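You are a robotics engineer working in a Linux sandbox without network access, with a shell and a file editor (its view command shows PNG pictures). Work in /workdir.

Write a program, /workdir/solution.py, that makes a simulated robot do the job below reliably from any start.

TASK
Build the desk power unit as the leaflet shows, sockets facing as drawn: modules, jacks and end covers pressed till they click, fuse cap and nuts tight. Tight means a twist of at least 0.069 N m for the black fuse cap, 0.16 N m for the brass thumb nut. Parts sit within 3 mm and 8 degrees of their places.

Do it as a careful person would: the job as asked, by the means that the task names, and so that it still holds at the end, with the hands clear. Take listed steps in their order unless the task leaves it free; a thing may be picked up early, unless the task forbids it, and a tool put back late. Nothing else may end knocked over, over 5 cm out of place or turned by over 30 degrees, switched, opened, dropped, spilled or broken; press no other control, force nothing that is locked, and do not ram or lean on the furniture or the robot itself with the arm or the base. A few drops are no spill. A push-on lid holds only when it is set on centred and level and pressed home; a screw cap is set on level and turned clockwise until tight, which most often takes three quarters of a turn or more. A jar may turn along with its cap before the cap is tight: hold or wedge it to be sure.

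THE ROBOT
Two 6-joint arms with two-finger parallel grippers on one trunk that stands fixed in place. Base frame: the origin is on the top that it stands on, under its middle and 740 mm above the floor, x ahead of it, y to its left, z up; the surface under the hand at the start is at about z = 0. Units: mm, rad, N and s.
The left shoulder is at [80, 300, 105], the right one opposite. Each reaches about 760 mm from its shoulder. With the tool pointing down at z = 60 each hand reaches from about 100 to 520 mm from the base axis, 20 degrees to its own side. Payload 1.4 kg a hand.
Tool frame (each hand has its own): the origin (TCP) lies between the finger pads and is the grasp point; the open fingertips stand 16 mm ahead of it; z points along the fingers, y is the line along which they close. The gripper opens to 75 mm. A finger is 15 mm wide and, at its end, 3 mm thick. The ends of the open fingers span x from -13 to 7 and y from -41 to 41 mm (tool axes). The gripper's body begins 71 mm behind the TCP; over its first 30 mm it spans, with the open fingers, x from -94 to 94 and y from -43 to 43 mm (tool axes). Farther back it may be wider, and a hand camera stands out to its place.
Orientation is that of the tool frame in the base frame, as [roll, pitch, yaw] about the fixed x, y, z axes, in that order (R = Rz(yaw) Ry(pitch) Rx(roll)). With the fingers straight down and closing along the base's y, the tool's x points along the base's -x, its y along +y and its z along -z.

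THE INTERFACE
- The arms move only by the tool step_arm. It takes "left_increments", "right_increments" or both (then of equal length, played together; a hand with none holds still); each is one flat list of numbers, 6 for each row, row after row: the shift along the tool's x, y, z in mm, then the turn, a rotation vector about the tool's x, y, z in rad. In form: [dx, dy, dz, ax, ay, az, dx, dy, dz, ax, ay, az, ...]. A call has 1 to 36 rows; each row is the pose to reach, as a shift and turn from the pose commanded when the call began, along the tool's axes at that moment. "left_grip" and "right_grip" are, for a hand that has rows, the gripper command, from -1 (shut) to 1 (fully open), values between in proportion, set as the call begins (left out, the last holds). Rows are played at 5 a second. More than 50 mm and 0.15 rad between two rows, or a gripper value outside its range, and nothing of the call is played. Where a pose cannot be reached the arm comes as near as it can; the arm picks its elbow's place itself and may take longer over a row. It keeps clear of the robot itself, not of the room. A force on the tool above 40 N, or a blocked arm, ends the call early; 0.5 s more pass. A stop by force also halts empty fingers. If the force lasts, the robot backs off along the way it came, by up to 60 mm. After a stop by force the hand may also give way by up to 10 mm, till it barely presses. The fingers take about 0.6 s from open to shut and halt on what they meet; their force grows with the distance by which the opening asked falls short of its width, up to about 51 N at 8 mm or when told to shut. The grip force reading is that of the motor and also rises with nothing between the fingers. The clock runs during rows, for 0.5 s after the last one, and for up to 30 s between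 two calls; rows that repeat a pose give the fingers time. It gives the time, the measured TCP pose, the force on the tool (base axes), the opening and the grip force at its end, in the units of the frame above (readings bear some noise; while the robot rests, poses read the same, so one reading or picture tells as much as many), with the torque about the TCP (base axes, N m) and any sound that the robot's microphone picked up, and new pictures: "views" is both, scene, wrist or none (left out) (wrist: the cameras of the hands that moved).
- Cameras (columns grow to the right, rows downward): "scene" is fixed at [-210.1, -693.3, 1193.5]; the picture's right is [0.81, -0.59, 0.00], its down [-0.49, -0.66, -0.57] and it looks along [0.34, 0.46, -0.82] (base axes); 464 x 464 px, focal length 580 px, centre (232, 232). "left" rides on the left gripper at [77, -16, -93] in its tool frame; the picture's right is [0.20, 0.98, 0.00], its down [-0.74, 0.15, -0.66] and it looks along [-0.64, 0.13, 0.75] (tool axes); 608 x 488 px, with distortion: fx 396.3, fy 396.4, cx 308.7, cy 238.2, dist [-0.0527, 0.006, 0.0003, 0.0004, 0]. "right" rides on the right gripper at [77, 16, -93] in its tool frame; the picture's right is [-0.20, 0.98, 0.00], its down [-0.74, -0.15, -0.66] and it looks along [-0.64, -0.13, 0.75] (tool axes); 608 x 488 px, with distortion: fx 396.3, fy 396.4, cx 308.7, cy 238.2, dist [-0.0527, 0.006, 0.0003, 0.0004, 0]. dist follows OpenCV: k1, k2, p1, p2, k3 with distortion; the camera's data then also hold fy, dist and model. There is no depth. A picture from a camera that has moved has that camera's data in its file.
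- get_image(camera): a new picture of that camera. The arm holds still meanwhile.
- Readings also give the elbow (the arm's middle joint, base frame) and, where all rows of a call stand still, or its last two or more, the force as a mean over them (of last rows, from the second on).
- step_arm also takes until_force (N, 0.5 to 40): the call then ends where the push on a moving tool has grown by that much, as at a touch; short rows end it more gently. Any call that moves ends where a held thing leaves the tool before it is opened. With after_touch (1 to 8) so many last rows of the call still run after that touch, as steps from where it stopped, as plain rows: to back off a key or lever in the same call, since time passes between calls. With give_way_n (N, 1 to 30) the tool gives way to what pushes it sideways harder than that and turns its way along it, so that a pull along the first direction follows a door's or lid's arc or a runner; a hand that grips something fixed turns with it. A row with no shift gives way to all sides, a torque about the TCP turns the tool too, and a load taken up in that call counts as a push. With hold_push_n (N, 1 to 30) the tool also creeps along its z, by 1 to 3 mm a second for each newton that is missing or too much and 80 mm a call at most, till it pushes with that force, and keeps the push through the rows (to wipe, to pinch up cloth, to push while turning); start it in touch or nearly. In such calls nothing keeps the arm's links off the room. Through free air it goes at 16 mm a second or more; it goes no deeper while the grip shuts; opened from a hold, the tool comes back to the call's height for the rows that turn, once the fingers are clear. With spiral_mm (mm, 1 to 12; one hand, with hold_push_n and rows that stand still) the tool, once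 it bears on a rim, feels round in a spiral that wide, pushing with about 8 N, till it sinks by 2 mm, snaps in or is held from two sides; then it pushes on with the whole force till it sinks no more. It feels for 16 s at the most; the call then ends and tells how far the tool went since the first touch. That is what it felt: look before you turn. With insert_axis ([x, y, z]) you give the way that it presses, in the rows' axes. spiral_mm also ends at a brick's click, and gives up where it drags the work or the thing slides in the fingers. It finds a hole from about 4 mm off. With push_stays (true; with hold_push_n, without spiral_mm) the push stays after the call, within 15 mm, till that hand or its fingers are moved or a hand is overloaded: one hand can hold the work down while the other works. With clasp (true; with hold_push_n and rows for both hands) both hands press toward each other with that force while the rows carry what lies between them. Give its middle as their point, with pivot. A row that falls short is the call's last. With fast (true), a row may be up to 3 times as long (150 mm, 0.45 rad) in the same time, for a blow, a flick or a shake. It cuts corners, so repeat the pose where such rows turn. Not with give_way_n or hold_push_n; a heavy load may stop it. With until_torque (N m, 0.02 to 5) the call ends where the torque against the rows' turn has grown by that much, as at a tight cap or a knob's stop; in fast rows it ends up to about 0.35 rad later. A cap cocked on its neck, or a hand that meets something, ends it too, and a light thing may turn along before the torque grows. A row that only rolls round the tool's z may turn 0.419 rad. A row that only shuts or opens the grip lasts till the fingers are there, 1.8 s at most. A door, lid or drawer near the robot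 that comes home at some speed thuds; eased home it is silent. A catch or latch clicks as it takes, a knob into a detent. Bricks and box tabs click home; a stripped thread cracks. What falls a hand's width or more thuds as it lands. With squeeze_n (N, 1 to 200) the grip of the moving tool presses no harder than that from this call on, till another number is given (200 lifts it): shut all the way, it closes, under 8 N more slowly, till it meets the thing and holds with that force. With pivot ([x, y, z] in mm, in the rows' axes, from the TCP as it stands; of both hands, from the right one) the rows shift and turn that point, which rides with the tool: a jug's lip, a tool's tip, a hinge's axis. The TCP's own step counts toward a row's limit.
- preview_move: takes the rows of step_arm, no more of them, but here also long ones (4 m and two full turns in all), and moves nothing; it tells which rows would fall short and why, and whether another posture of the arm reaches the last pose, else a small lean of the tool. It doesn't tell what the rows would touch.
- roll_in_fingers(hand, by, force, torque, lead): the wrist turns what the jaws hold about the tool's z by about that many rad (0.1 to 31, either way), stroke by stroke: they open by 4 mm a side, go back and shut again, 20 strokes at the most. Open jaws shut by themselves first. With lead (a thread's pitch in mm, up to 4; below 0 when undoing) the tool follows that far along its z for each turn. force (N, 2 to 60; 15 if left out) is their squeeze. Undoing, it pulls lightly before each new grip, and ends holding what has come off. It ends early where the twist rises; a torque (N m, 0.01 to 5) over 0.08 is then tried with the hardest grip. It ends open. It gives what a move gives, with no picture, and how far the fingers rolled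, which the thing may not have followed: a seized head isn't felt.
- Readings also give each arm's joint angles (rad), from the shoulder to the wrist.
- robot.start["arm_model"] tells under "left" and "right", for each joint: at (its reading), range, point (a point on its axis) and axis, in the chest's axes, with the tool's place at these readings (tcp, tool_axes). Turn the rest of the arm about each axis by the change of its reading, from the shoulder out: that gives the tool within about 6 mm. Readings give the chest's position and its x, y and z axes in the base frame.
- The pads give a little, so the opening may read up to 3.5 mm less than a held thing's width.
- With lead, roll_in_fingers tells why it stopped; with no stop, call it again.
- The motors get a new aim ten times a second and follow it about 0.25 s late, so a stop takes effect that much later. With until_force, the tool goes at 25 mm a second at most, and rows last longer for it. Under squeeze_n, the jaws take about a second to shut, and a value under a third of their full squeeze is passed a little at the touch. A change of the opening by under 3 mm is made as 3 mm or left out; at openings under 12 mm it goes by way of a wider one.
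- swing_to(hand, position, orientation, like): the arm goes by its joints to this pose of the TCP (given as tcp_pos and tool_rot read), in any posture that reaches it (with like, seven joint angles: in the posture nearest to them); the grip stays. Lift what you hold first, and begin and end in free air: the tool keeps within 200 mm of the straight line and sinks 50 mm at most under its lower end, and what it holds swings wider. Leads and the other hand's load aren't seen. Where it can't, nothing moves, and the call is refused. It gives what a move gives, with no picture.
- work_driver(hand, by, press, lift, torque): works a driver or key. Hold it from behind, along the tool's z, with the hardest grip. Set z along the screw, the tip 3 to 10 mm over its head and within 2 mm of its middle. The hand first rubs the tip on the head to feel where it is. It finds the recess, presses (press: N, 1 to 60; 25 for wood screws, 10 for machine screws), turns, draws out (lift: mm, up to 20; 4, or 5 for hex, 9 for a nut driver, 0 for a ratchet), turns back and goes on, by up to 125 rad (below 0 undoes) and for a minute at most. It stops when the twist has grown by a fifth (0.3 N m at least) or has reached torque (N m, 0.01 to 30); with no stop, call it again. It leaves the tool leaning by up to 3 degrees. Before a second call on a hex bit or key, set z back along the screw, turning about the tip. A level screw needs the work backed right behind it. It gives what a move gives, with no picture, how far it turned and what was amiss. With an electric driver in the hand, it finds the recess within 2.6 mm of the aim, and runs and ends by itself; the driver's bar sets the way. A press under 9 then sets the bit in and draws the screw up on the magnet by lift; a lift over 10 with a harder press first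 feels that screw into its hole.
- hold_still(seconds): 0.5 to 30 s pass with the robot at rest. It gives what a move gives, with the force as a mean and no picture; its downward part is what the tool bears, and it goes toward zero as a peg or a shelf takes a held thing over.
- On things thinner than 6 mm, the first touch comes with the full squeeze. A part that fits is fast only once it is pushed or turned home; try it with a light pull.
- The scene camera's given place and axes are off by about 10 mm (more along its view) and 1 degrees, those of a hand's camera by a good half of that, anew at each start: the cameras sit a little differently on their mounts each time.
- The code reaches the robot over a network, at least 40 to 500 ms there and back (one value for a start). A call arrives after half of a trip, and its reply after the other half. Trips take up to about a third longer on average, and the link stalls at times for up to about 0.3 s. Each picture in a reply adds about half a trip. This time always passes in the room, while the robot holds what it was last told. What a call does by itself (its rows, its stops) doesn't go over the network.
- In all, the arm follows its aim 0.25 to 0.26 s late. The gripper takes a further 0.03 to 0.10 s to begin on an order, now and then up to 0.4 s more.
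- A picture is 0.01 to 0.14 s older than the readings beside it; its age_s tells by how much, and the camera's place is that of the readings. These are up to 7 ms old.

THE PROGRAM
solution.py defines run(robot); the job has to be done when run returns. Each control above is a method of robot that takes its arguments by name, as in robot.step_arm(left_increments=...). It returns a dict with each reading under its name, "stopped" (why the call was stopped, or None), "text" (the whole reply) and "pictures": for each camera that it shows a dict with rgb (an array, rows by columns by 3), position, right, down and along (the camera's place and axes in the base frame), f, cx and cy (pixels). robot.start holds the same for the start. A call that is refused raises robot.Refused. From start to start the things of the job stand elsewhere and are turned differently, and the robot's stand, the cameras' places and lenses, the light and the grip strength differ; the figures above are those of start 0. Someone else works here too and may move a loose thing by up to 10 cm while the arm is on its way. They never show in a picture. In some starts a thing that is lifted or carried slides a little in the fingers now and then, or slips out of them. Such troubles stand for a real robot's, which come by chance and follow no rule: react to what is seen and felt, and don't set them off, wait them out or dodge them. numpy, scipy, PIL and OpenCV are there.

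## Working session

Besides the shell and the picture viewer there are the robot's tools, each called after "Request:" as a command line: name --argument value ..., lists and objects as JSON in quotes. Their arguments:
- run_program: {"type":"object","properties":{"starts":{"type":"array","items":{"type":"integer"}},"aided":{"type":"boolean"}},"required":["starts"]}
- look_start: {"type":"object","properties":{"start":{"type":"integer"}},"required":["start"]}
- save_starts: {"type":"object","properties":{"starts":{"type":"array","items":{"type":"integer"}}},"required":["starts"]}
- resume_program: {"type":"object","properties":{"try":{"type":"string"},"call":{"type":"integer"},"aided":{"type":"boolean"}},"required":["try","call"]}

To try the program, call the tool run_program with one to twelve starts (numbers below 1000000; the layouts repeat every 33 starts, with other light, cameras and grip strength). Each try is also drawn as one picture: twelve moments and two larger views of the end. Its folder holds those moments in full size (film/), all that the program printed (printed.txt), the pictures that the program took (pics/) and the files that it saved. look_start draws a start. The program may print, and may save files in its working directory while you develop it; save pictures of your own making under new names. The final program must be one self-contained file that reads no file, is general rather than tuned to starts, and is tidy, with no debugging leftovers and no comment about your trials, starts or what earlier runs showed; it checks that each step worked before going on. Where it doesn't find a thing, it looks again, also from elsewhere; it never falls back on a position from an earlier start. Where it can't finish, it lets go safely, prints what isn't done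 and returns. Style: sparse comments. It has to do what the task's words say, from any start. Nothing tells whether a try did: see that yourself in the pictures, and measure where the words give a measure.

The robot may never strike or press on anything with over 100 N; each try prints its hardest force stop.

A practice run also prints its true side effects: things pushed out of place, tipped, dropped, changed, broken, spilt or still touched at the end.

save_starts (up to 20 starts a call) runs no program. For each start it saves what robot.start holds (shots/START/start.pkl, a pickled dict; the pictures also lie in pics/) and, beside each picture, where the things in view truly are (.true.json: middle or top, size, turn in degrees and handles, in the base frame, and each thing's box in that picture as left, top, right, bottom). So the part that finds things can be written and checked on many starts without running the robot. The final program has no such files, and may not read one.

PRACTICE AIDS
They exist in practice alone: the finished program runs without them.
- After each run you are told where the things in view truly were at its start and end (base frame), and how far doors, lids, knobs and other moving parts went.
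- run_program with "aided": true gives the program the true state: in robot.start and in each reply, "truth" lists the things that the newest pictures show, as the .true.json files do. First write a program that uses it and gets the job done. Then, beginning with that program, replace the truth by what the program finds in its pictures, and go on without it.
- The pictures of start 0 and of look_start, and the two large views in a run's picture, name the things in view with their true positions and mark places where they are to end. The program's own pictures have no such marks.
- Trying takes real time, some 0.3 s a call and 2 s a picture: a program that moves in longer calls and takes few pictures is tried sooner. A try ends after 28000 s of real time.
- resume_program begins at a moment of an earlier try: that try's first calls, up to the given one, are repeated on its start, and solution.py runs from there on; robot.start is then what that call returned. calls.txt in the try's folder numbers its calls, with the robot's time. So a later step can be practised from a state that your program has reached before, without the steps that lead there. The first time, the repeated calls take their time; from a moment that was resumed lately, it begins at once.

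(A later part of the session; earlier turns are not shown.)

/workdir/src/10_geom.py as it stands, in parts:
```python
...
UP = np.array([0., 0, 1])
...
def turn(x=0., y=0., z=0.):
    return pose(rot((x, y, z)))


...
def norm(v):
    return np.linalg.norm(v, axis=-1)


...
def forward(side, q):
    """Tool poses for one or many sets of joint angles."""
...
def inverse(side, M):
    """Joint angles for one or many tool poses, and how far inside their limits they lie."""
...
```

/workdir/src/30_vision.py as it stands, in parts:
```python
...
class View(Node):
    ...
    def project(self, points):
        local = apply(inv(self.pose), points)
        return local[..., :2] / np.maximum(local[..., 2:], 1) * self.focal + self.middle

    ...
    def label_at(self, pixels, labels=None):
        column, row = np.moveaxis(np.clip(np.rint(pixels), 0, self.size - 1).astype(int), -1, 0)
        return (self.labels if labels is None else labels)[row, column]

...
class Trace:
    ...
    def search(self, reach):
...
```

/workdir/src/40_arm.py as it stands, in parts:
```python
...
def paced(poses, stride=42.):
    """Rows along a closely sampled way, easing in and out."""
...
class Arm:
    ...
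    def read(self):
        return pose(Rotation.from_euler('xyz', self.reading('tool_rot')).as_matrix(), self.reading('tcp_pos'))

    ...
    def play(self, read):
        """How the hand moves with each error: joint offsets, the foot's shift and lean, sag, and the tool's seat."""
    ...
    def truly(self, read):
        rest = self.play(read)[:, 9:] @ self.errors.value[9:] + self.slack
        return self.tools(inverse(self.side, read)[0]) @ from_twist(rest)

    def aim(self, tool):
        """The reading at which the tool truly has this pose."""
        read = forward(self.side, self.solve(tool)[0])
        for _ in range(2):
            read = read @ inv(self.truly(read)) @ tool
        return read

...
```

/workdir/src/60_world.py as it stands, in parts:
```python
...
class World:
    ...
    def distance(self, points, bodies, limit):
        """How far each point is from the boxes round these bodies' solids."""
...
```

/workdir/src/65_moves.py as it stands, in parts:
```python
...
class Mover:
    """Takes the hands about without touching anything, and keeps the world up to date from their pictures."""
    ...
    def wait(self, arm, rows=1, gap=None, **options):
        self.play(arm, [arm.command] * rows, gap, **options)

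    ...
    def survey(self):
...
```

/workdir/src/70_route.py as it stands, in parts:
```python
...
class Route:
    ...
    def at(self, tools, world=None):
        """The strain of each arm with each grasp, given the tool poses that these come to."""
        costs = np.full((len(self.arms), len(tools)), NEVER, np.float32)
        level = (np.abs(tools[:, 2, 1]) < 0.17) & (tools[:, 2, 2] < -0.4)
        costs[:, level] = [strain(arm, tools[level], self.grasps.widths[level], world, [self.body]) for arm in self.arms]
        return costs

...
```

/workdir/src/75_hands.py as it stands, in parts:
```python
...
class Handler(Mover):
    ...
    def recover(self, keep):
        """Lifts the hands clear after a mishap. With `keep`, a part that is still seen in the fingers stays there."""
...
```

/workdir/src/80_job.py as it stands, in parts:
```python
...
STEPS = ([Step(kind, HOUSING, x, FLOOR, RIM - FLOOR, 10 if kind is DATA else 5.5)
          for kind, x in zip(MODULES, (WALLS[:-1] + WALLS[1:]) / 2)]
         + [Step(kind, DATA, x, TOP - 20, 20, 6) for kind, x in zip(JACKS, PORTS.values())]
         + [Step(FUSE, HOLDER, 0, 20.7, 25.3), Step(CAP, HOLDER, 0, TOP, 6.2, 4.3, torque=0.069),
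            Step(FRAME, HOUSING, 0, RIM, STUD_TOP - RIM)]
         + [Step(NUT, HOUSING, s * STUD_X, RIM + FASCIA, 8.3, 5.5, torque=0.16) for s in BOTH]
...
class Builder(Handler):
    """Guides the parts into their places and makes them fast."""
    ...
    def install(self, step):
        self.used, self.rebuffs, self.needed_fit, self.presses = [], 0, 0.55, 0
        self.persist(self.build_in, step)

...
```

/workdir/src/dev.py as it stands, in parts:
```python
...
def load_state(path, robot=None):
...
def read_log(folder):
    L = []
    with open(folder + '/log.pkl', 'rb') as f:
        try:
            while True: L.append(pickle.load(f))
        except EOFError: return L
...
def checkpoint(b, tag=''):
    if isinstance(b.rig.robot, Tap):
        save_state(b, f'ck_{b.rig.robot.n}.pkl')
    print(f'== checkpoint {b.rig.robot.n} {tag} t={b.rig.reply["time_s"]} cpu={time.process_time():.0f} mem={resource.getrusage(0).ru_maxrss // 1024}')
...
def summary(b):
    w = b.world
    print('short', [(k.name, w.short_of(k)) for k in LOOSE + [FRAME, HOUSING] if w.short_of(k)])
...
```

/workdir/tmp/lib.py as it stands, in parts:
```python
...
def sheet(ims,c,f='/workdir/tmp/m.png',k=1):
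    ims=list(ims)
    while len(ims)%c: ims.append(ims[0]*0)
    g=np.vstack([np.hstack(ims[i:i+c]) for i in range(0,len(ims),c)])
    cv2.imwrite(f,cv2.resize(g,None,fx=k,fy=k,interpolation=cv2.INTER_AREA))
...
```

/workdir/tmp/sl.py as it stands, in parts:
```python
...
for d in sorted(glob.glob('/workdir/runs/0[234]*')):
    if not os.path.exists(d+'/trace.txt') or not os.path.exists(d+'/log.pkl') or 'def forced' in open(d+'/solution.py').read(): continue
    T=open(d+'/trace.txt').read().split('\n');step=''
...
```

```bash
cd /workdir && cat src/60_world.py && cat src/x11.py src/x7.py src/x8.py | cut -c1-200
```

```text
# ---------------------------------------------------------------- the top and what is on it

ROOMY, SILL, WINDOW, LEAFLET_SLANT = 12., 45., (640., 90.), 0.52
LOOK_SLACK, UNIT_SLACK = np.array([2, 2, 2, 0.01, 0.01, 0.01]), np.array([1., 1, 0, 0, 0, 0.005])


def from_shoulders(spots):
    return np.array([norm((spots - base)[:, :2]) for base in BASES.values()])


SPOTS = grid(np.arange(-60, 720, 20), np.arange(-760, 761, 20), [0]).reshape(-1, 3)
SPOTS = SPOTS[from_shoulders(SPOTS).min(0) < 650]


def at_cells(image, points):
    row, column = np.moveaxis(np.clip(cells(points) + 0.5, 0, np.array(CELLS) - 1).astype(int), -1, 0)
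    return image[row, column]


def sharpness(offsets):
    """How well a camera sees spots of the top that lie this way from it."""
    distance = norm(offsets)
    return np.clip((560 - distance) / 240, 0, 1) * np.clip((-offsets[..., 2] / distance - 0.45) / 0.3, 0, 1)


class World:
    """The free part of the top, the things lying on it and those that are built in."""

    def __init__(self):
        self.loose, self.built, self.stand = [], [], Body(STAND, np.eye(4))
        self.votes, self.seen = np.zeros(CELLS, np.float32), np.zeros(len(SPOTS))
        self.unit_fit = 1.
        self.chart([])

    @property
    def bodies(self):
        return self.built + self.loose

    def lying(self, kind):
        return [b for b in self.loose if b.kind is kind]

    def short_of(self, kind):
        return kind.count - sum(b.kind is kind for b in self.bodies)

    def chart(self, views):
        """Adds views to the map. Whatever lies beyond the top's edge or hides it counts as a wall."""
        for view in views:
            labels = overhead(view, unexplained(view, self.bodies, 4), 0)
            self.votes += (labels == BARE) + 0.4 * (labels == SHADE) - 0.3 * (labels > SHADE)
        for points in [apply(body.pose, body.shape.points) for body in self.bodies] + STAND.shape.solids:
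            fill(self.votes, cells(points), 2)
        top = cv2.morphologyEx(np.uint8(self.votes > 0.3), cv2.MORPH_OPEN, disc(3))
        parts = cv2.connectedComponents(cv2.morphologyEx(top, cv2.MORPH_CLOSE, disc(18)))[1]
        whole = np.uint8(ndimage.binary_fill_holes(parts == np.argmax(np.bincount(parts.ravel(), minlength=2)[1:]) + 1))
        self.top, self.holes = cv2.erode(whole, disc(4)), cv2.morphologyEx(whole & ~top, cv2.MORPH_OPEN, disc(3))
        fill(whole, cells(square(345, 385, 0, x=85)), 1)
        row = int((240 - CORNER[0]) / CELL)
        whole[row::-1] = np.maximum.accumulate(whole[row::-1])
        self.far = CORNER[0] + CELL * np.flatnonzero(whole.sum(1) > 20)[-1]
        self.inside = CELL * np.subtract(*(cv2.distanceTransform(m, cv2.DIST_L2, 5) for m in (whole, 1 - whole)))

    def on_top(self, blob):
        spot = blob.spot
        return spot[0] > -60 and (at_cells(self.top, spot) or blob.alone > 0.95 and at_cells(self.inside, spot) > -80)

    def note(self, view):
        self.seen += sharpness(SPOTS - view.eye) * (view.label_at(view.project(SPOTS), cv2.erode(view.labels, disc(12))) > 0)

    def doubt(self, spot):
        """Marks the surroundings of a spot as the first place to search."""
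        self.seen = np.minimum(self.seen, np.interp(norm((SPOTS - spot)[:, :2]), (0, 150, 151), (-2.5, -1.5, 99)))

    def interest(self):
        """How much each spot is worth a look: little seen, next to things, unexplained or holding a doubtful thing."""
        weights = 0.2 ** self.seen * np.interp(at_cells(self.inside, SPOTS), (-120, 0), (0, 0.3))
        doubts = at_cells(cv2.dilate(self.holes, disc(15)), SPOTS) * any(self.short_of(k) > 0 for k in LOOSE)
        for body in self.loose:
            distance = norm(SPOTS - body.centre)
            weights += 0.03 ** self.seen * (distance < 130)
            doubts[distance < 45] = body.kind in LOOSE and (body.merit < 1 / 520 or self.short_of(body.kind) < 0)
        return (weights + 5 * doubts * 0.6 ** self.seen) * (self.distance(SPOTS, [self.stand], 25) >= 25)

    def distance(self, points, bodies, limit):
        """How far each point is from the boxes round these bodies' solids."""
        distance = np.full(len(points), float(limit))
        for body in bodies:
            corners = apply(body.pose, body.shape.points)
            close = np.flatnonzero(np.abs(points[:, 1] - corners[:, 1].mean()) < body.shape.radius + limit)
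            close = close[((points[close] > corners.min(0) - limit) & (points[close] < corners.max(0) + limit)).all(1)]
            local = apply(inv(body.pose), points[close])
            for solid in body.shape.solids if len(close) else ():
                beyond = np.maximum(solid.min(0) - local, local - solid.max(0))
                distance[close] = np.minimum(distance[close], outside(beyond))
        return distance

    def openness(self, spots, body):
        """How much room a part would have round it at each of these spots."""
        others = [b for b in self.bodies if b is not body] + [self.stand]
        return np.minimum(self.distance(spots + 3 * UP, others, 300), 0.6 * at_cells(self.inside, spots)) - body.shape.radius

    def room(self, arm, q, width, ignore=(), parked=False):
        """For many joint readings, the arm's distance from all else. Beside it, a window frame may jut from the wall."""
        points, radii = arm.spheres(q, width)
        if arm.held and arm.held not in ignore:
            tools, shape = arm.tools(q) @ arm.hold, arm.held.shape
            load = grid(*[np.linspace(a, b, int((b - a) / 25) + 2) for a, b in zip(shape.low, shape.high)]).reshape(-1, 3)
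            points = np.concatenate([points, load @ tools[:, :3, :3].transpose(0, 2, 1) + tools[:, None, :3, 3]], 1)
            radii = np.r_[radii, np.zeros(len(load))]
        x, y, z = np.moveaxis(points, -1, 0)
        behind = np.clip(np.min([self.far - WINDOW[0] - x + radii, np.abs(y) - 300, z + radii - WINDOW[1]], 0) / 25, 0, 1)
        inside = at_cells(self.inside, points - np.clip(z, 0, 260)[..., None] * (LEAFLET_SLANT, 0, 0)) - SILL * behind
        room = 0.35 * (np.min([inside, self.far - x, x + 55 + np.maximum(z - 220, 0) * 3], 0) - radii)
        for bodies, chosen in (([b for b in self.bodies if b not in ignore], z - radii < 70 + ROOMY),
                               ([self.stand], (x < 160) & (radii < 45))):
            distance = self.distance(points[chosen], bodies, 44 + ROOMY) - np.broadcast_to(radii, room.shape)[chosen]
            room[chosen] = np.minimum(room[chosen], distance)
        other = next(a for a in arm.rig.arms if a is not arm)
        theirs, sizes = other.spheres((other.solve(other.rest)[0] if parked else other.joints)[None], other.gap)
        own, their = ((r > 12) | (np.arange(len(r)) % 9 == 0) for r in (radii, sizes))
        gaps = cdist(points[:, own].reshape(-1, 3), theirs[0, their]) - sizes[their]
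        bumps = [0.5 + norm((q - bump) * (15, 15, 12, 8, 8, 4)) for bump in arm.bumps]
        gaps = gaps.min(1).reshape(len(q), -1) - radii[own]
        return np.min([room.min(1), 0.3 * (gaps.min(1) - 40), (arm.leeway(q, width) + 6) / 4, *bumps], 0)

    def move_unit(self, at):
        carry = from_twist(to_twist(at @ inv(self.built[0].home)))
        for body in self.built:
            body.place(carry @ body.home)

    def locate(self, view):
        """Corrects a view, and with it the hand's pose, by the known things in it."""
        shown, nodes, tries = in_sight(view, self.bodies, 330), self.bodies + [view], []
        for node in nodes:
            node.place(node.pose)
        view.arm.slack = view.arm.slack / 2
        for reaches in (12, 6, 3), (4, 3):
            view.arm.anchor(view, LOOK_SLACK)
            drift = Unknown(6)
            for body in self.bodies:
                body.place(body.home)
                if body in shown and body.kind is not HOUSING:
                    body.loosen(ON_TOP if body in self.loose else (0.3, 0.3, 0.15, 0, 0, 0.3 / body.shape.radius))
                if body in self.built:
                    body.free(adjoint(inv(body.home) @ self.built[0].home) * UNIT_SLACK, drift)
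            traces = fit([(view, body) for body in shown], self.bodies, reaches)
            tries.append((support(traces), support([t for t in traces if t.body in self.built]),
                          LOOK_SLACK * view.terms[0][0].value, [node.pose for node in nodes]))
            if tries[-1][0] > 0.8:
                break
        _, self.unit_fit, slack, poses = max(tries, key=lambda found: found[0])
        view.arm.slack = view.arm.slack + slack
        if self.built:
            self.move_unit(poses[0])
        for node, at in zip(nodes, poses):
            if node not in self.built:
                node.place(at)

    def revise(self, views):
        """Forgets what the last of these views shows to be gone or shows much better, and takes in what is new."""
        view, sharper = views[-1], []
        whole = [blob for blob in blobs(view, view.labels) if blob.alone > 0.5] if views[1:] else []
        for body in in_sight(view, [b for b in self.loose if b.kind is not FUSE], 450):
            gain, area = agreement(view, body, self.bodies)
            needed = 0.7 * min(body.merit, 1 / 350) if self.short_of(body.kind) < 0 else 1.4 * body.merit
            if area > 150 and gain < 0.25 * area and view.label_at(view.project(body.centre)) != HIDDEN:
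                self.loose.remove(body)
            elif body.kind is not FRAME and any(
                    blob.merit > needed and np.mean(view.cast(blob.pixels, [body])[3] == 0) > 0.15 for blob in whole):
                self.loose.remove(body)
                sharper.append(body)
        self.loose += discover([view], views, self.bodies, self.on_top)
        self.loose += [b for b in sharper if not any(overlap(b, other) or overlap(other, b) for other in self.loose)]
        for body in self.lying(COVER):
            orient(view, body, self.bodies)




_travel0, _dropped, _rng = Mover.travel, set(), np.random.default_rng(5)
def _clumsy(self, arm, tool, *a, **k):
    key = len(self.world.built)
    if arm.held and key not in _dropped and _rng.random() < 0.7:
        way = self.way(arm, inverse(arm.side, arm.aim(tool))[0])
        spots = (arm.tools(way) @ arm.hold @ np.r_[arm.held.shape.centre, 1])[:, :3] * (1, 1, 0)
        ok = np.flatnonzero(self.world.openness(spots, arm.held) > 12)
        if arm.held.kind is FRAME: ok = [1, 2]
        if len(ok):
            _dropped.add(key)
            self.play(arm, paced([arm.command, *forward(arm.side, way[:_rng.choice(ok) + 1])]))
            print('leant: forced drop at', (arm.tool @ arm.hold)[:3, 3].round())
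            self.wait(arm, 4, min(self.width + 15, 75)); self.wait(arm, 5, 0)
            raise Failed('the held thing left the tool')
    return _travel0(self, arm, tool, *a, **k)
Mover.travel = _clumsy


def run(robot):
    with Log():
        b = Builder(Tap(robot))
        print('views', len(b.survey())); summary(b); checkpoint(b, 'survey')
        go(b)


def run(robot):
    with Log():
        b = Builder(Tap(robot))
        print('views', len(b.survey())); summary(b); checkpoint(b, 'survey')
        go(b)


def run(robot):
    with Log():
        go(resume(robot), int(open('/workdir/tmp/last.txt').read()))
```

```bash
cd /workdir && cat > src/x14.py <<'EOF'


class Dropped(BaseException): pass
_travel0, _armed = Mover.travel, []
def _clumsy(self, arm, tool, *a, **k):
    if arm.held and _armed and sys._getframe(1).f_code.co_name == 'guide':
        rng = _armed.pop()
        way = self.way(arm, inverse(arm.side, arm.aim(tool))[0])
        rows = paced([arm.command, *forward(arm.side, way[1:])])
        spots = np.array([arm.truly(r) @ arm.hold @ np.r_[arm.held.shape.centre, 1] for r in rows])[:, :3] * (1, 1, 0) + 4 * UP
        ok = np.flatnonzero(self.world.distance(spots, self.world.built[:1], 20) < 3)
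        i = max(rng.choice(ok) - 2, 1)
        self.play(arm, rows[:i])
        print('leant: forced drop at', (arm.tool @ arm.hold)[:3, 3].round(), i, len(rows))
        self.play(arm, [rows[i] @ turn(*rng.normal(0, .04, 3))] * 4, min(self.width + 15, 75)); self.wait(arm, 5, 0)
        raise DROP('the held thing left the tool')
    return _travel0(self, arm, tool, *a, **k)
Mover.travel = _clumsy
DROP = Dropped


def run(robot):
    rng = np.random.default_rng(int(robot.start['pictures']['scene']['rgb'].sum()))
    with Log():
        b = Builder(Tap(robot))
        print('views', len(b.survey())); summary(b); checkpoint(b, 'survey')
        k = int(rng.choice([0, 1, 2, 3, 4, 5, 6, 9, 9, 9, 10]))
        drops = list(range(k, 9, 3)) if k < 9 else [k, 12, 14, 17, 18]
        for i in list(range(k)) + drops:
            print(f'#### STEP {i} {STEPS[i].kind.name}')
            _armed[:] = [rng] * (i in drops)
            try:
                b.install(STEPS[i])
            except Dropped:
                arm = next(a for a in b.rig.arms if a.held)
                b.last = arm.held.kind, arm.tool @ arm.hold
                b.recover(keep=False)
                b.shots = []
                for _ in range(4):
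                    b.search(b.shots, STEPS[i].kind)
                checkpoint(b, f'drop {i}')
                b.shots = []
EOF
./mk x14
```

```text
(no output)
```

Request:
run_program --starts '[21,22,23,24,26,27,29,31,32,1]' --aided true

```text
start 21: the program ran to its end; ended at 421 s after 129 calls; force stops 0; side effects: none; picture: runs/047_start21/film.png
truly, at the start (base frame, mm): cartridge fuse middle [437.0, -325.0, 21.0], turned -85.0 degrees; fascia frame middle [385.0, -60.0, 9.0], turned -91.0 degrees; black switch module middle [463.0, 6.0, 11.0], turned 19.0 degrees; yellow fuse module middle [174.0, 312.0, 23.0], turned -84.0 degrees; white socket module middle [237.0, 359.0, 20.0], turned -96.0 degrees; white socket module middle [381.0, 245.0, 20.0], turned 133.0 degrees; white socket module middle [327.0, 325.0, 20.0], turned -80.0 degrees; red socket module middle [461.0, 219.0, 20.0], turned -43.0 degrees; grey charger module middle [552.0, 346.0, 11.0], turned -11.0 degrees; black data module middle [126.0, -74.0, 20.0], turned -112.0 degrees; blue number module middle [243.0, -359.0, 11.0], turned 70.0 degrees; blue data jack middle [638.0, -216.0, 7.0], turned -18.0 degrees; green data jack middle [242.0, -437.0, 7.0], turned 57.0 degrees; orange data jack middle [537.0, -525.0, 7.0], turned -149.0 degrees; purple data jack middle [458.0, -216.0, 7.0], turned 136.0 degrees; black fuse cap middle [513.0, -356.0, 10.0], turned 159.0 degrees
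truly, at the end (base frame, mm): fascia frame middle [387.0, -60.0, 9.0], turned -91.0 degrees; black switch module middle [284.0, 117.0, 28.0], turned 89.0 degrees; yellow fuse module middle [94.0, 172.0, 11.0], turned 119.0 degrees; white socket module middle [237.0, 359.0, 20.0], turned -96.0 degrees; white socket module middle [284.0, -29.0, 26.0], turned -90.0 degrees; white socket module middle [337.0, 74.0, 22.0], turned -89.0 degrees; red socket module middle [461.0, 219.0, 20.0], turned -43.0 degrees; grey charger module middle [552.0, 346.0, 11.0], turned -11.0 degrees; black data module middle [221.0, -116.0, 20.0], turned -104.0 degrees; blue number module middle [243.0, -359.0, 11.0], turned 70.0 degrees; blue data jack middle [638.0, -216.0, 7.0], turned -18.0 degrees; green data jack middle [242.0, -437.0, 7.0], turned 57.0 degrees; orange data jack middle [537.0, -525.0, 7.0], turned -149.0 degrees; purple data jack middle [458.0, -216.0, 7.0], turned 136.0 degrees; black fuse cap middle [513.0, -356.0, 10.0], turned 159.0 degrees; brass thumb nut middle [268.0, -550.0, 7.0], turned -57.0 degrees

start 22: the program ran to its end; ended at 1326 s after 455 calls; force stops 0; side effects: none; picture: runs/047_start22/film.png
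truly, at the start (base frame, mm): cartridge fuse middle [477.0, -304.0, 21.0], turned -124.0 degrees; fascia frame middle [389.0, -52.0, 9.0], turned -90.0 degrees; black switch module middle [182.0, 168.0, 22.0], turned -70.0 degrees; white socket module middle [296.0, 395.0, 20.0], turned -86.0 degrees; white socket module middle [380.0, 218.0, 20.0], turned -69.0 degrees; white socket module middle [449.0, 252.0, 20.0], turned -88.0 degrees; red socket module middle [471.0, 34.0, 20.0], turned -41.0 degrees; grey charger module middle [491.0, 398.0, 11.0], turned 123.0 degrees; black data module middle [192.0, -356.0, 20.0], turned 141.0 degrees; blue number module middle [481.0, -507.0, 11.0], turned 170.0 degrees; blue data jack middle [559.0, -322.0, 7.0], turned -151.0 degrees; green data jack middle [137.0, -94.0, 7.0], turned -109.0 degrees; orange data jack middle [458.0, -141.0, 7.0], turned 71.0 degrees; purple data jack middle [329.0, -372.0, 7.0], turned -144.0 degrees; black fuse cap middle [275.0, -320.0, 10.0], turned 4.0 degrees; brass thumb nut middle [467.0, -237.0, 7.0], turned -88.0 degrees
truly, at the end (base frame, mm): cartridge fuse middle [477.0, -304.0, 21.0], turned -124.0 degrees; fascia frame middle [389.0, -52.0, 9.0], turned -90.0 degrees; black switch module middle [283.0, 117.0, 28.0], turned -91.0 degrees; yellow fuse module middle [283.0, 94.0, 29.0], turned -91.0 degrees; white socket module middle [283.0, 60.0, 26.0], turned -90.0 degrees; white socket module middle [283.0, -30.0, 26.0], turned -90.0 degrees; white socket module middle [283.0, 15.0, 26.0], turned -90.0 degrees; red socket module middle [283.0, -75.0, 26.0], turned -90.0 degrees; grey charger module middle [283.0, -108.0, 26.0], turned -89.0 degrees; black data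 module middle [283.0, -165.0, 26.0], turned -90.0 degrees; blue number module middle [283.0, -221.0, 26.0], turned -91.0 degrees; blue data jack middle [283.0, -134.0, 42.0], turned -89.0 degrees; green data jack middle [137.0, -94.0, 7.0], turned -109.0 degrees; orange data jack middle [458.0, -141.0, 7.0], turned 71.0 degrees; purple data jack middle [283.0, -197.0, 42.0], turned -89.0 degrees; black fuse cap middle [283.0, 94.0, 56.0], turned 92.0 degrees

start 23: the program ran to its end; ended at 1155 s after 415 calls; force stops 2, the hardest at 46 N; side effects: none; picture: runs/047_start23/film.png
truly, at the start (base frame, mm): cartridge fuse middle [356.0, -231.0, 21.0], turned -103.0 degrees; fascia frame middle [397.0, 35.0, 9.0], turned 92.0 degrees; black switch module middle [258.0, 455.0, 22.0], turned -99.0 degrees; yellow fuse module middle [215.0, 535.0, 23.0], turned -85.0 degrees; white socket module middle [251.0, 616.0, 20.0], turned -63.0 degrees; white socket module middle [446.0, 401.0, 20.0], turned -118.0 degrees; white socket module middle [367.0, 492.0, 20.0], turned -94.0 degrees; red socket module middle [425.0, 329.0, 20.0], turned 79.0 degrees; black data module middle [508.0, -276.0, 20.0], turned -73.0 degrees; blue number module middle [81.0, -115.0, 11.0], turned 43.0 degrees; blue data jack middle [223.0, -140.0, 7.0], turned 133.0 degrees; green data jack middle [479.0, -50.0, 7.0], turned 108.0 degrees; orange data jack middle [323.0, -351.0, 7.0], turned -101.0 degrees; black fuse cap middle [431.0, -244.0, 10.0], turned 150.0 degrees; brass thumb nut middle [475.0, 8.0, 7.0], turned 89.0 degrees; black end cover middle [515.0, 487.0, 9.0], turned 96.0 degrees
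truly, at the end (base frame, mm): cartridge fuse middle [356.0, -231.0, 21.0], turned -103.0 degrees; fascia frame middle [397.0, 35.0, 9.0], turned 92.0 degrees; black switch module middle [284.0, 317.0, 28.0], turned 89.0 degrees; yellow fuse module middle [284.0, 294.0, 29.0], turned 89.0 degrees; white socket module middle [284.0, 261.0, 26.0], turned -90.0 degrees; white socket module middle [284.0, 216.0, 26.0], turned -91.0 degrees; white socket module middle [284.0, 171.0, 26.0], turned -90.0 degrees; red socket module middle [284.0, 126.0, 26.0], turned -90.0 degrees; grey charger module middle [284.0, 92.0, 26.0], turned 89.0 degrees; black data module middle [284.0, 35.0, 26.0], turned -90.0 degrees; blue number module middle [284.0, -21.0, 26.0], turned -90.0 degrees; blue data jack middle [284.0, 67.0, 42.0], turned -90.0 degrees; green data jack middle [192.0, -35.0, 16.0], turned -68.0 degrees; orange data jack middle [323.0, -351.0, 7.0], turned -101.0 degrees; purple data jack middle [342.0, 87.0, 16.0], turned 103.0 degrees; black fuse cap middle [295.0, 272.0, 56.0], turned -116.0 degrees

start 24: the program ran to its end; ended at 318 s after 109 calls; force stops 0; side effects: none; picture: runs/047_start24/film.png
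truly, at the start (base frame, mm): cartridge fuse middle [435.0, -259.0, 21.0], turned -92.0 degrees; fascia frame middle [385.0, 55.0, 9.0], turned -93.0 degrees; black switch module middle [111.0, 66.0, 11.0], turned 93.0 degrees; yellow fuse module middle [266.0, 332.0, 23.0], turned -98.0 degrees; white socket module middle [155.0, 498.0, 20.0], turned 166.0 degrees; white socket module middle [413.0, 309.0, 20.0], turned -3.0 degrees; white socket module middle [339.0, 392.0, 20.0], turned -60.0 degrees; red socket module middle [487.0, 271.0, 20.0], turned -99.0 degrees; black data module middle [351.0, -406.0, 20.0], turned 60.0 degrees; blue number module middle [71.0, -110.0, 11.0], turned -98.0 degrees; blue data jack middle [449.0, -323.0, 7.0], turned -139.0 degrees; green data jack middle [501.0, -303.0, 7.0], turned 141.0 degrees; orange data jack middle [501.0, -363.0, 7.0], turned 13.0 degrees; purple data jack middle [278.0, -281.0, 7.0], turned 71.0 degrees; black fuse cap middle [283.0, -327.0, 10.0], turned 164.0 degrees; brass thumb nut middle [488.0, 194.0, 7.0], turned 178.0 degrees
truly, at the end (base frame, mm): fascia frame middle [387.0, 55.0, 9.0], turned -94.0 degrees; yellow fuse module middle [341.0, 128.0, 18.0], turned 169.0 degrees; white socket module middle [284.0, 71.0, 26.0], turned -90.0 degrees; white socket module middle [413.0, 309.0, 20.0], turned -3.0 degrees; white socket module middle [339.0, 392.0, 20.0], turned -60.0 degrees; red socket module middle [487.0, 271.0, 20.0], turned -99.0 degrees; grey charger module middle [551.0, 443.0, 11.0], turned 108.0 degrees; black data module middle [334.0, -169.0, 33.0], turned -84.0 degrees; blue number module middle [71.0, -110.0, 11.0], turned -98.0 degrees; blue data jack middle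 [449.0, -323.0, 7.0], turned -139.0 degrees; green data jack middle [501.0, -303.0, 7.0], turned 141.0 degrees; orange data jack middle [501.0, -363.0, 7.0], turned 13.0 degrees; purple data jack middle [278.0, -281.0, 7.0], turned 71.0 degrees; black fuse cap middle [283.0, -327.0, 10.0], turned 164.0 degrees; brass thumb nut middle [488.0, 194.0, 7.0], turned 178.0 degrees; black end cover middle [494.0, 380.0, 20.0], turned -76.0 degrees

start 26: the program ran to its end; ended at 388 s after 130 calls; force stops 0; side effects: none; picture: runs/047_start26/film.png
truly, at the start (base frame, mm): cartridge fuse middle [447.0, -144.0, 21.0], turned -86.0 degrees; fascia frame middle [381.0, 115.0, 9.0], turned -91.0 degrees; black switch module middle [473.0, 321.0, 11.0], turned -120.0 degrees; yellow fuse module middle [222.0, 423.0, 23.0], turned -104.0 degrees; white socket module middle [194.0, 617.0, 20.0], turned -76.0 degrees; white socket module middle [429.0, 408.0, 20.0], turned 90.0 degrees; white socket module middle [352.0, 541.0, 20.0], turned -68.0 degrees; red socket module middle [474.0, 245.0, 20.0], turned -39.0 degrees; grey charger module middle [395.0, 657.0, 11.0], turned 70.0 degrees; black data module middle [125.0, -42.0, 20.0], turned 79.0 degrees; blue number module middle [202.0, -156.0, 11.0], turned 120.0 degrees; blue data jack middle [253.0, -262.0, 7.0], turned 75.0 degrees; green data jack middle [373.0, -268.0, 7.0], turned 90.0 degrees; orange data jack middle [487.0, -228.0, 7.0], turned -91.0 degrees; purple data jack middle [368.0, -211.0, 7.0], turned -63.0 degrees; black fuse cap middle [512.0, -330.0, 10.0], turned 41.0 degrees
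truly, at the end (base frame, mm): cartridge fuse middle [447.0, -144.0, 21.0], turned -86.0 degrees; fascia frame middle [383.0, 115.0, 9.0], turned -92.0 degrees; black switch module middle [284.0, 317.0, 28.0], turned 90.0 degrees; yellow fuse module middle [284.0, 294.0, 29.0], turned 90.0 degrees; white socket module middle [338.0, 236.0, 31.0], turned -2.0 degrees; white socket module middle [429.0, 408.0, 20.0], turned 90.0 degrees; white socket module middle [352.0, 541.0, 20.0], turned -68.0 degrees; red socket module middle [474.0, 245.0, 20.0], turned -39.0 degrees; black data module middle [284.0, 36.0, 26.0], turned -90.0 degrees; blue number module middle [202.0, -156.0, 11.0], turned 120.0 degrees; blue data jack middle [253.0, -262.0, 7.0], turned 75.0 degrees; green data jack middle [373.0, -268.0, 7.0], turned 90.0 degrees; orange data jack middle [487.0, -228.0, 7.0], turned -91.0 degrees; purple data jack middle [368.0, -211.0, 7.0], turned -63.0 degrees; black fuse cap middle [512.0, -330.0, 10.0], turned 41.0 degrees; brass thumb nut middle [612.0, -127.0, 7.0], turned -56.0 degrees

start 27: the program ran to its end; ended at 461 s after 139 calls; force stops 0; side effects: none; picture: runs/047_start27/film.png
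truly, at the start (base frame, mm): cartridge fuse middle [444.0, -244.0, 21.0], turned -58.0 degrees; fascia frame middle [421.0, 60.0, 9.0], turned -93.0 degrees; black switch module middle [160.0, 101.0, 11.0], turned 154.0 degrees; yellow fuse module middle [168.0, 400.0, 11.0], turned -32.0 degrees; white socket module middle [264.0, 487.0, 20.0], turned -50.0 degrees; white socket module middle [289.0, 344.0, 20.0], turned -106.0 degrees; white socket module middle [373.0, 358.0, 20.0], turned -95.0 degrees; red socket module middle [608.0, 297.0, 20.0], turned -146.0 degrees; grey charger module middle [366.0, 520.0, 11.0], turned 98.0 degrees; black data module middle [182.0, -12.0, 20.0], turned 97.0 degrees; blue number module middle [137.0, -170.0, 11.0], turned 43.0 degrees; blue data jack middle [493.0, -418.0, 7.0], turned 139.0 degrees; green data jack middle [498.0, 30.0, 7.0], turned -86.0 degrees; orange data jack middle [379.0, -295.0, 7.0], turned -161.0 degrees; purple data jack middle [234.0, -334.0, 7.0], turned 93.0 degrees; black fuse cap middle [388.0, -384.0, 10.0], turned -100.0 degrees
truly, at the end (base frame, mm): fascia frame middle [421.0, 60.0, 9.0], turned -93.0 degrees; black switch module middle [284.0, 217.0, 28.0], turned 90.0 degrees; yellow fuse module middle [206.0, 86.0, 11.0], turned -16.0 degrees; white socket module middle [264.0, 487.0, 20.0], turned -50.0 degrees; white socket module middle [289.0, 344.0, 20.0], turned -106.0 degrees; white socket module middle [349.0, 175.0, 20.0], turned -92.0 degrees; red socket module middle [608.0, 297.0, 20.0], turned -146.0 degrees; black data module middle [284.0, -65.0, 26.0], turned -90.0 degrees; blue number module middle [137.0, -170.0, 11.0], turned 43.0 degrees; blue data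 jack middle [493.0, -418.0, 7.0], turned 139.0 degrees; green data jack middle [498.0, 30.0, 7.0], turned -86.0 degrees; orange data jack middle [379.0, -295.0, 7.0], turned -161.0 degrees; purple data jack middle [234.0, -334.0, 7.0], turned 93.0 degrees; black fuse cap middle [388.0, -384.0, 10.0], turned -100.0 degrees; brass thumb nut middle [332.0, -374.0, 7.0], turned 163.0 degrees; black end cover middle [533.0, 401.0, 9.0], turned -55.0 degrees

start 29: the program ran to its end; ended at 1168 s after 424 calls; force stops 0; side effects: none; picture: runs/047_start29/film.png
truly, at the start (base frame, mm): cartridge fuse middle [472.0, -31.0, 21.0], turned -96.0 degrees; fascia frame middle [391.0, 67.0, 9.0], turned -93.0 degrees; black switch module middle [480.0, 244.0, 11.0], turned -124.0 degrees; yellow fuse module middle [315.0, 432.0, 11.0], turned -133.0 degrees; white socket module middle [157.0, 489.0, 20.0], turned -174.0 degrees; white socket module middle [404.0, 399.0, 20.0], turned -99.0 degrees; white socket module middle [347.0, 532.0, 20.0], turned -54.0 degrees; black data module middle [323.0, -372.0, 20.0], turned -107.0 degrees; blue number module middle [572.0, -166.0, 11.0], turned 104.0 degrees; blue data jack middle [293.0, -239.0, 7.0], turned -171.0 degrees; green data jack middle [385.0, -196.0, 7.0], turned -14.0 degrees; orange data jack middle [408.0, -275.0, 7.0], turned -81.0 degrees; purple data jack middle [297.0, -141.0, 7.0], turned -101.0 degrees; black fuse cap middle [500.0, -207.0, 10.0], turned 152.0 degrees; brass thumb nut middle [473.0, 177.0, 7.0], turned 158.0 degrees; black end cover middle [485.0, 485.0, 9.0], turned 2.0 degrees
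truly, at the end (base frame, mm): cartridge fuse middle [472.0, -31.0, 21.0], turned -96.0 degrees; fascia frame middle [391.0, 67.0, 9.0], turned -93.0 degrees; yellow fuse module middle [284.0, 294.0, 29.0], turned -91.0 degrees; white socket module middle [284.0, 171.0, 26.0], turned -90.0 degrees; white socket module middle [284.0, 216.0, 26.0], turned -90.0 degrees; white socket module middle [284.0, 261.0, 26.0], turned -90.0 degrees; red socket module middle [284.0, 126.0, 26.0], turned -91.0 degrees; grey charger module middle [284.0, 92.0, 26.0], turned 90.0 degrees; black data module middle [284.0, 35.0, 26.0], turned -90.0 degrees; blue number module middle [284.0, -21.0, 26.0], turned -89.0 degrees; blue data jack middle [342.0, 192.0, 8.0], turned 82.0 degrees; green data jack middle [385.0, -196.0, 7.0], turned -14.0 degrees; orange data jack middle [408.0, -275.0, 7.0], turned -81.0 degrees; purple data jack middle [115.0, -148.0, 8.0], turned 159.0 degrees; black fuse cap middle [283.0, 294.0, 56.0], turned 136.0 degrees; brass thumb nut middle [473.0, 177.0, 7.0], turned 158.0 degrees

start 31: the program ran to its end; ended at 350 s after 106 calls; force stops 0; side effects: none; picture: runs/047_start31/film.png
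truly, at the start (base frame, mm): fascia frame middle [372.0, 42.0, 9.0], turned -92.0 degrees; black switch module middle [145.0, 101.0, 11.0], turned 26.0 degrees; yellow fuse module middle [174.0, 307.0, 23.0], turned -110.0 degrees; white socket module middle [164.0, 389.0, 20.0], turned -74.0 degrees; white socket module middle [267.0, 329.0, 20.0], turned 57.0 degrees; white socket module middle [353.0, 427.0, 20.0], turned -108.0 degrees; red socket module middle [387.0, 332.0, 20.0], turned 127.0 degrees; grey charger module middle [276.0, 438.0, 20.0], turned -97.0 degrees; black data module middle [105.0, -92.0, 20.0], turned -118.0 degrees; blue number module middle [375.0, -315.0, 11.0], turned 132.0 degrees; blue data jack middle [367.0, -211.0, 7.0], turned 169.0 degrees; green data jack middle [206.0, 24.0, 7.0], turned -69.0 degrees; orange data jack middle [322.0, -252.0, 7.0], turned 79.0 degrees; purple data jack middle [487.0, -313.0, 7.0], turned 80.0 degrees; black fuse cap middle [551.0, -337.0, 10.0], turned -48.0 degrees; brass thumb nut middle [590.0, -243.0, 7.0], turned 170.0 degrees
truly, at the end (base frame, mm): cartridge fuse middle [508.0, -237.0, 21.0], turned -98.0 degrees; fascia frame middle [373.0, 42.0, 9.0], turned -92.0 degrees; black switch module middle [284.0, 217.0, 28.0], turned 90.0 degrees; yellow fuse module middle [174.0, 307.0, 23.0], turned -110.0 degrees; white socket module middle [164.0, 389.0, 20.0], turned -74.0 degrees; white socket module middle [267.0, 329.0, 20.0], turned 57.0 degrees; white socket module middle [335.0, 137.0, 33.0], turned -91.0 degrees; red socket module middle [387.0, 332.0, 20.0], turned 127.0 degrees; grey charger module middle [384.0, 137.0, 20.0], turned -11.0 degrees; black data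 module middle [105.0, -92.0, 20.0], turned -118.0 degrees; blue number module middle [375.0, -315.0, 11.0], turned 132.0 degrees; blue data jack middle [367.0, -211.0, 7.0], turned 169.0 degrees; green data jack middle [206.0, 24.0, 7.0], turned -69.0 degrees; orange data jack middle [322.0, -252.0, 7.0], turned 79.0 degrees; purple data jack middle [487.0, -313.0, 7.0], turned 80.0 degrees; black fuse cap middle [551.0, -337.0, 10.0], turned -48.0 degrees

start 32: the program ran to its end; ended at 469 s after 161 calls; force stops 0; side effects: none; picture: runs/047_start32/film.png
truly, at the start (base frame, mm): cartridge fuse middle [448.0, -211.0, 21.0], turned -110.0 degrees; fascia frame middle [429.0, 90.0, 9.0], turned 104.0 degrees; black switch module middle [170.0, 97.0, 11.0], turned 80.0 degrees; yellow fuse module middle [224.0, 386.0, 23.0], turned -82.0 degrees; white socket module middle [322.0, 345.0, 20.0], turned -85.0 degrees; white socket module middle [311.0, 468.0, 20.0], turned -92.0 degrees; red socket module middle [421.0, 353.0, 20.0], turned -43.0 degrees; grey charger module middle [436.0, 563.0, 11.0], turned 133.0 degrees; black data module middle [306.0, -295.0, 20.0], turned -18.0 degrees; blue number module middle [545.0, -301.0, 11.0], turned 25.0 degrees; blue data jack middle [126.0, -23.0, 7.0], turned -154.0 degrees; green data jack middle [527.0, -164.0, 7.0], turned 4.0 degrees; orange data jack middle [318.0, -224.0, 7.0], turned -106.0 degrees; purple data jack middle [215.0, -406.0, 7.0], turned -17.0 degrees; black fuse cap middle [333.0, -479.0, 10.0], turned 26.0 degrees; brass thumb nut middle [169.0, -479.0, 7.0], turned -141.0 degrees
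truly, at the end (base frame, mm): cartridge fuse middle [448.0, -211.0, 21.0], turned -110.0 degrees; fascia frame middle [429.0, 90.0, 9.0], turned 104.0 degrees; black switch module middle [284.0, 217.0, 28.0], turned 90.0 degrees; yellow fuse module middle [284.0, 194.0, 29.0], turned -90.0 degrees; white socket module middle [339.0, 211.0, 22.0], turned -68.0 degrees; white socket module middle [284.0, 161.0, 26.0], turned -90.0 degrees; white socket module middle [284.0, 116.0, 26.0], turned -91.0 degrees; red socket module middle [421.0, 353.0, 20.0], turned -43.0 degrees; grey charger module middle [436.0, 563.0, 11.0], turned 133.0 degrees; blue number module middle [545.0, -301.0, 11.0], turned 25.0 degrees; blue data jack middle [126.0, -23.0, 7.0], turned -154.0 degrees; green data jack middle [527.0, -164.0, 7.0], turned 4.0 degrees; orange data jack middle [318.0, -224.0, 7.0], turned -106.0 degrees; purple data jack middle [215.0, -406.0, 7.0], turned -17.0 degrees; black fuse cap middle [333.0, -479.0, 10.0], turned 26.0 degrees; brass thumb nut middle [169.0, -479.0, 7.0], turned -141.0 degrees

start 1: the program ran to its end; ended at 411 s after 138 calls; force stops 0; side effects: none; picture: runs/047_start1/film.png
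truly, at the start (base frame, mm): cartridge fuse middle [428.0, -117.0, 21.0], turned -77.0 degrees; fascia frame middle [401.0, 157.0, 9.0], turned -94.0 degrees; black switch module middle [220.0, 154.0, 11.0], turned 168.0 degrees; yellow fuse module middle [163.0, 371.0, 23.0], turned -71.0 degrees; white socket module middle [188.0, 544.0, 20.0], turned -52.0 degrees; white socket module middle [397.0, 443.0, 20.0], turned -9.0 degrees; white socket module middle [311.0, 426.0, 20.0], turned -111.0 degrees; red socket module middle [487.0, 244.0, 20.0], turned -175.0 degrees; grey charger module middle [235.0, 620.0, 11.0], turned 163.0 degrees; black data module middle [86.0, -96.0, 20.0], turned 75.0 degrees; blue number module middle [489.0, -232.0, 11.0], turned 68.0 degrees; blue data jack middle [380.0, -267.0, 7.0], turned -100.0 degrees; green data jack middle [186.0, 37.0, 7.0], turned -42.0 degrees; orange data jack middle [298.0, -180.0, 7.0], turned -61.0 degrees; purple data jack middle [548.0, -148.0, 7.0], turned -20.0 degrees; black fuse cap middle [127.0, 46.0, 10.0], turned -74.0 degrees
truly, at the end (base frame, mm): cartridge fuse middle [428.0, -117.0, 21.0], turned -77.0 degrees; fascia frame middle [402.0, 157.0, 9.0], turned -94.0 degrees; black switch module middle [284.0, 317.0, 28.0], turned -90.0 degrees; yellow fuse module middle [284.0, 294.0, 29.0], turned 90.0 degrees; white socket module middle [284.0, 261.0, 26.0], turned -90.0 degrees; white socket module middle [397.0, 443.0, 20.0], turned -9.0 degrees; white socket module middle [343.0, 350.0, 22.0], turned -78.0 degrees; red socket module middle [487.0, 244.0, 20.0], turned -175.0 degrees; grey charger module middle [178.0, 101.0, 11.0], turned -88.0 degrees; black data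 module middle [86.0, -96.0, 20.0], turned 75.0 degrees; blue number module middle [489.0, -232.0, 11.0], turned 68.0 degrees; blue data jack middle [380.0, -267.0, 7.0], turned -100.0 degrees; green data jack middle [186.0, 37.0, 7.0], turned -42.0 degrees; orange data jack middle [298.0, -180.0, 7.0], turned -61.0 degrees; purple data jack middle [548.0, -148.0, 7.0], turned -20.0 degrees; black fuse cap middle [127.0, 46.0, 10.0], turned -74.0 degrees
```

```bash
cd /workdir/tmp && cat > d1.py <<'EOF'
import os;os.environ['QUIET']='1'
from lib import *
import re
ims=[];cases=[]
for d in sorted(glob.glob('/workdir/runs/047*')):
    T=open(d+'/trace.txt').read();L=None
    for n,i in re.findall(r'== checkpoint (\d+) drop (\d+)',T):
        b=load_state(f'{d}/ck_{n}.pkl');kind,at=b.last
        L=L or {e[0]:e[3] for e in read_log(d)}
        known=[x.centre for x in b.world.loose]
        tr=[o for k in range(int(n)-6,int(n)+1) for o in L[k].get('truth',[]) if kind.name.split()[0] in o['name'] and kind.name.split()[-1] in o['name']]
        tr=[o for o in tr if not any(norm(np.array(o['centre'])-x.centre)<14 for x in b.world.bodies)]
        c=min((np.array(o['centre']) for o in tr),key=lambda c:norm(c-at[:3,3]),default=None)
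        cases.append((d,int(n),int(i),c))
        p=at[:3,3]*(1,1,0) if c is None else c
        v=min(b.shots,key=lambda v:norm(v.eye-p)+1e3*(v.label_at(v.project(p))==0))
        px=v.project(p).astype(int);im=np.pad((255*np.clip(v.rgb[...,::-1]/230,0,1)**.7).astype(np.uint8),((400,400),(400,400),(0,0)))
        px=np.clip(px,-250,[850,730]);im=im[px[1]+300:px[1]+500,px[0]+300:px[0]+500][::-1,::-1].copy()
        cv2.putText(im,f'{d[-2:]}:{i} {kind.name[:7]} {c if c is None else c[2]:}',(2,12),0,.42,(0,255,255),1)
        cv2.putText(im,f'{at[:3,3].round()}',(2,194),0,.42,(0,255,255),1);ims.append(im)
pickle.dump(cases,open('d1.pkl','wb'));sheet(ims,7)
EOF
python3 d1.py; grep -h -A3 "force" ../runs/047_start23/trace.txt | grep -v leant | grep -i "force on\|trying" | cut -c1-200
```

```text
   [74] stopped in row 7 (left hand): the force on the tool passed its limit at 45 N (the readings are from after the stop); the commanded pose is now the measured one
trying again: stopped in row 7 (left hand): the force on the tool passed its limit at 45 N (the readings are from after the stop); the commanded pose is now the measured one
   [79] stopped in row 7 (left hand): the force on the tool passed its limit at 46 N (the readings are from after the stop); the commanded pose is now the measured one
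trying again: stopped in row 7 (left hand): the force on the tool passed its limit at 46 N (the readings are from after the stop); the commanded pose is now the measured one
```

View /workdir/tmp/m.png

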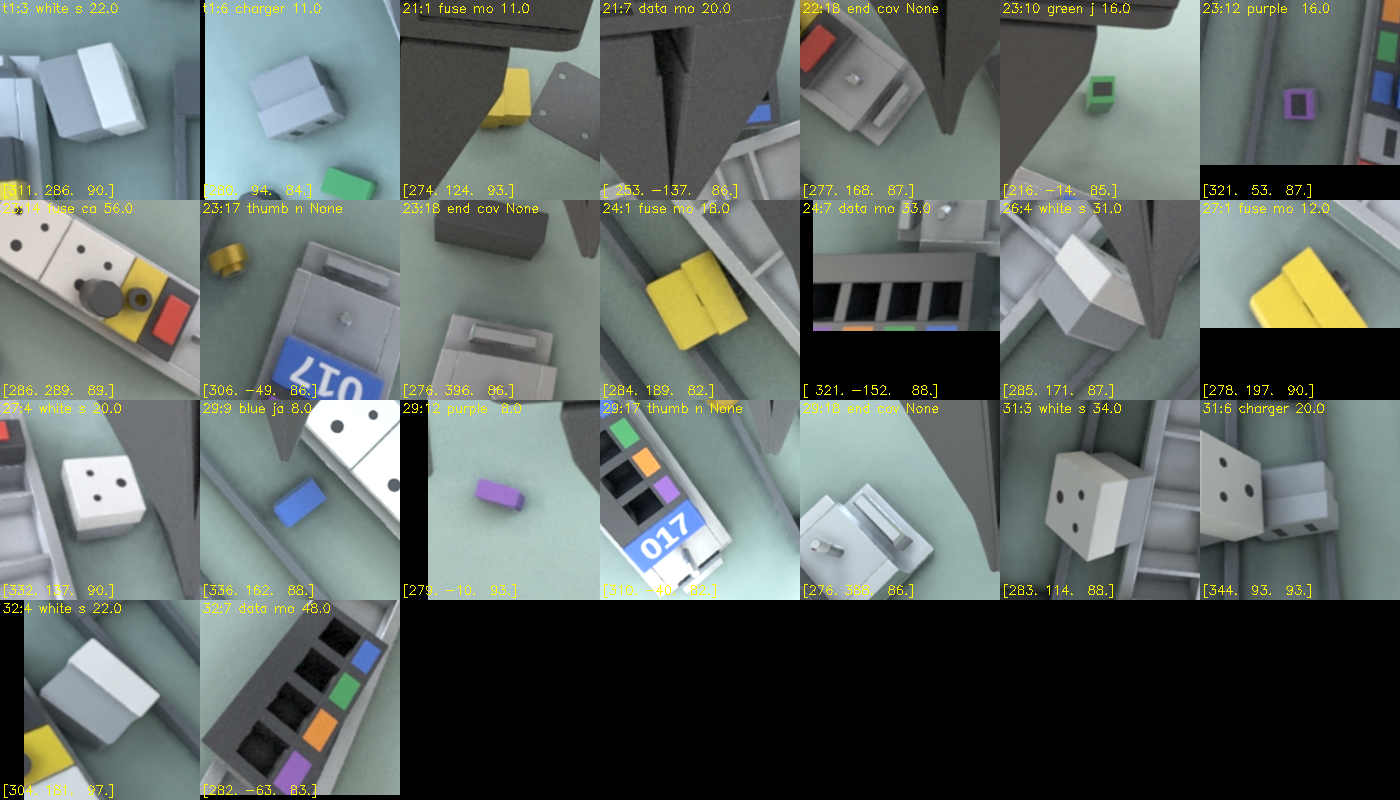

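```bash
cd /workdir && grep -n "" runs/047_start23/trace.txt | sed -n '/STEP 0/,/STEP 2/p' | grep -v "glide\|sight\|load" | sed -n 12,48p | cut -c1-190; python3 tmp/pic.py 047_start23 3 .7 - 73 77 78 2>&1 | tail -2; cat tmp/pic.py | head -12
```

```text
58:  39 HEIGHT switch module 6.8 sup 0.79 slack [-0.2 -1.6  0.4 -0.4  0.2 -0.1] unit 0.87 [281.6 148.7 -89.9]
60:   [41] heard: snap
61:  41 wait (12,) {'hold_push_n': 30, 'insert_axis': [0.007002163429993494, 0.0013546386421966268, 0.9999745670073058]} moved [ -3.    1.3 -13.3] gap 37.2 0.0 F [-0.7, -6.4, 33.2]
63:  42 HEIGHT switch module -1.3 sup 0.83 slack [-0.4 -0.6 -0.2 -0.1  0.3  0.1] unit 0.87 [281.5 148.7 -90. ]
64:#### STEP 1 fuse module
65: take fuse module at [211. 536.  23.] up 1.0 left tilt 0 w 45 cost 0.1 via []
66:  43 travel l [212. 536.  81.] miss [ 0.4 -0.8  0.1]
67:  43 look l slack [ 0.1  0.3  0.1  0.4  0.3 -0.2] unit 0.00 [281.5 148.7 -90. ]
68:  43 inspect fuse module True [-0.    0.    0.    0.    0.   -0.01] fuse module 1.31
70:  45 wait (5, 0) {'squeeze_n': 45} moved [-0.6  0.2 -0.2] gap 44.5 41.6 F [0.5, 0.0, -0.2]
73:  47 travel l [281. 294.  82.] miss [-0.2 -0.9 -0.5]
75:  47 look l slack [ 0.   0.  -1.1  0.3  0.5  0. ] unit 0.85 [281.9 148.5 -90.1]
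79:  48 look l slack [-0.1 -0.5 -0.9  0.2  0.5  0.1] unit 0.85 [281.8 148.5 -90.1]
83:  49 look l slack [-0.7 -0.4 -0.9  0.2  0.5  0.2] unit 0.86 [281.8 148.5 -90.1]
89:  54 wait () {'views': 'wrist'} moved [0. 0. 0.] gap 44.5 42.3 F [1.3, -0.1, 2.7]
91:  54 look l slack [ 0.1 -0.3 -0.8  0.3  0.4  0.2] unit 0.86 [281.7 148.4 -90.2]
95:  57 HEIGHT fuse module 8.0 sup 0.97 slack [ 0.   0.  -0.7  0.3  0.3  0.1] unit 0.88 [282.  148.4 -90.1]
97:   [59] heard: snap
98:  59 wait (12,) {'hold_push_n': 30, 'insert_axis': [0.0008244335596611869, -0.0017575619574351003, 0.9999981156408605]} moved [ -2.9   1.1 -12.2] gap 36.5 0.1 F [1.3, -5.8, 31.0]
100:  60 HEIGHT fuse module 0.5 sup 0.98 slack [-0.   0.1 -0.8  0.3  0.4  0.2] unit 0.87 [282.  148.4 -90.1]
101:#### STEP 2 white socket
# tmp/pic.py run cols scale crop n n n ... (wrist pictures of calls, upright)
import sys,pickle,cv2,numpy as np
run,c,k,crop,*ns=sys.argv[1:];ns=[int(n) for n in ns];c=int(c);k=float(k);x0,y0,x1,y1=eval(crop) if crop!='-' else (0,0,608,488);P={}
with open(f'/workdir/runs/{run}/log.pkl','rb') as f:
    try:
        while True:
            e=pickle.load(f)
            if e[0] in ns and e[3]['pictures']: P[e[0]]=cv2.imdecode(list(e[3]['pictures'].values())[-1]['rgb'],1)
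    except EOFError: pass
ims=[]
for n in ns:
    if n not in P: print('no picture',n); continue
```

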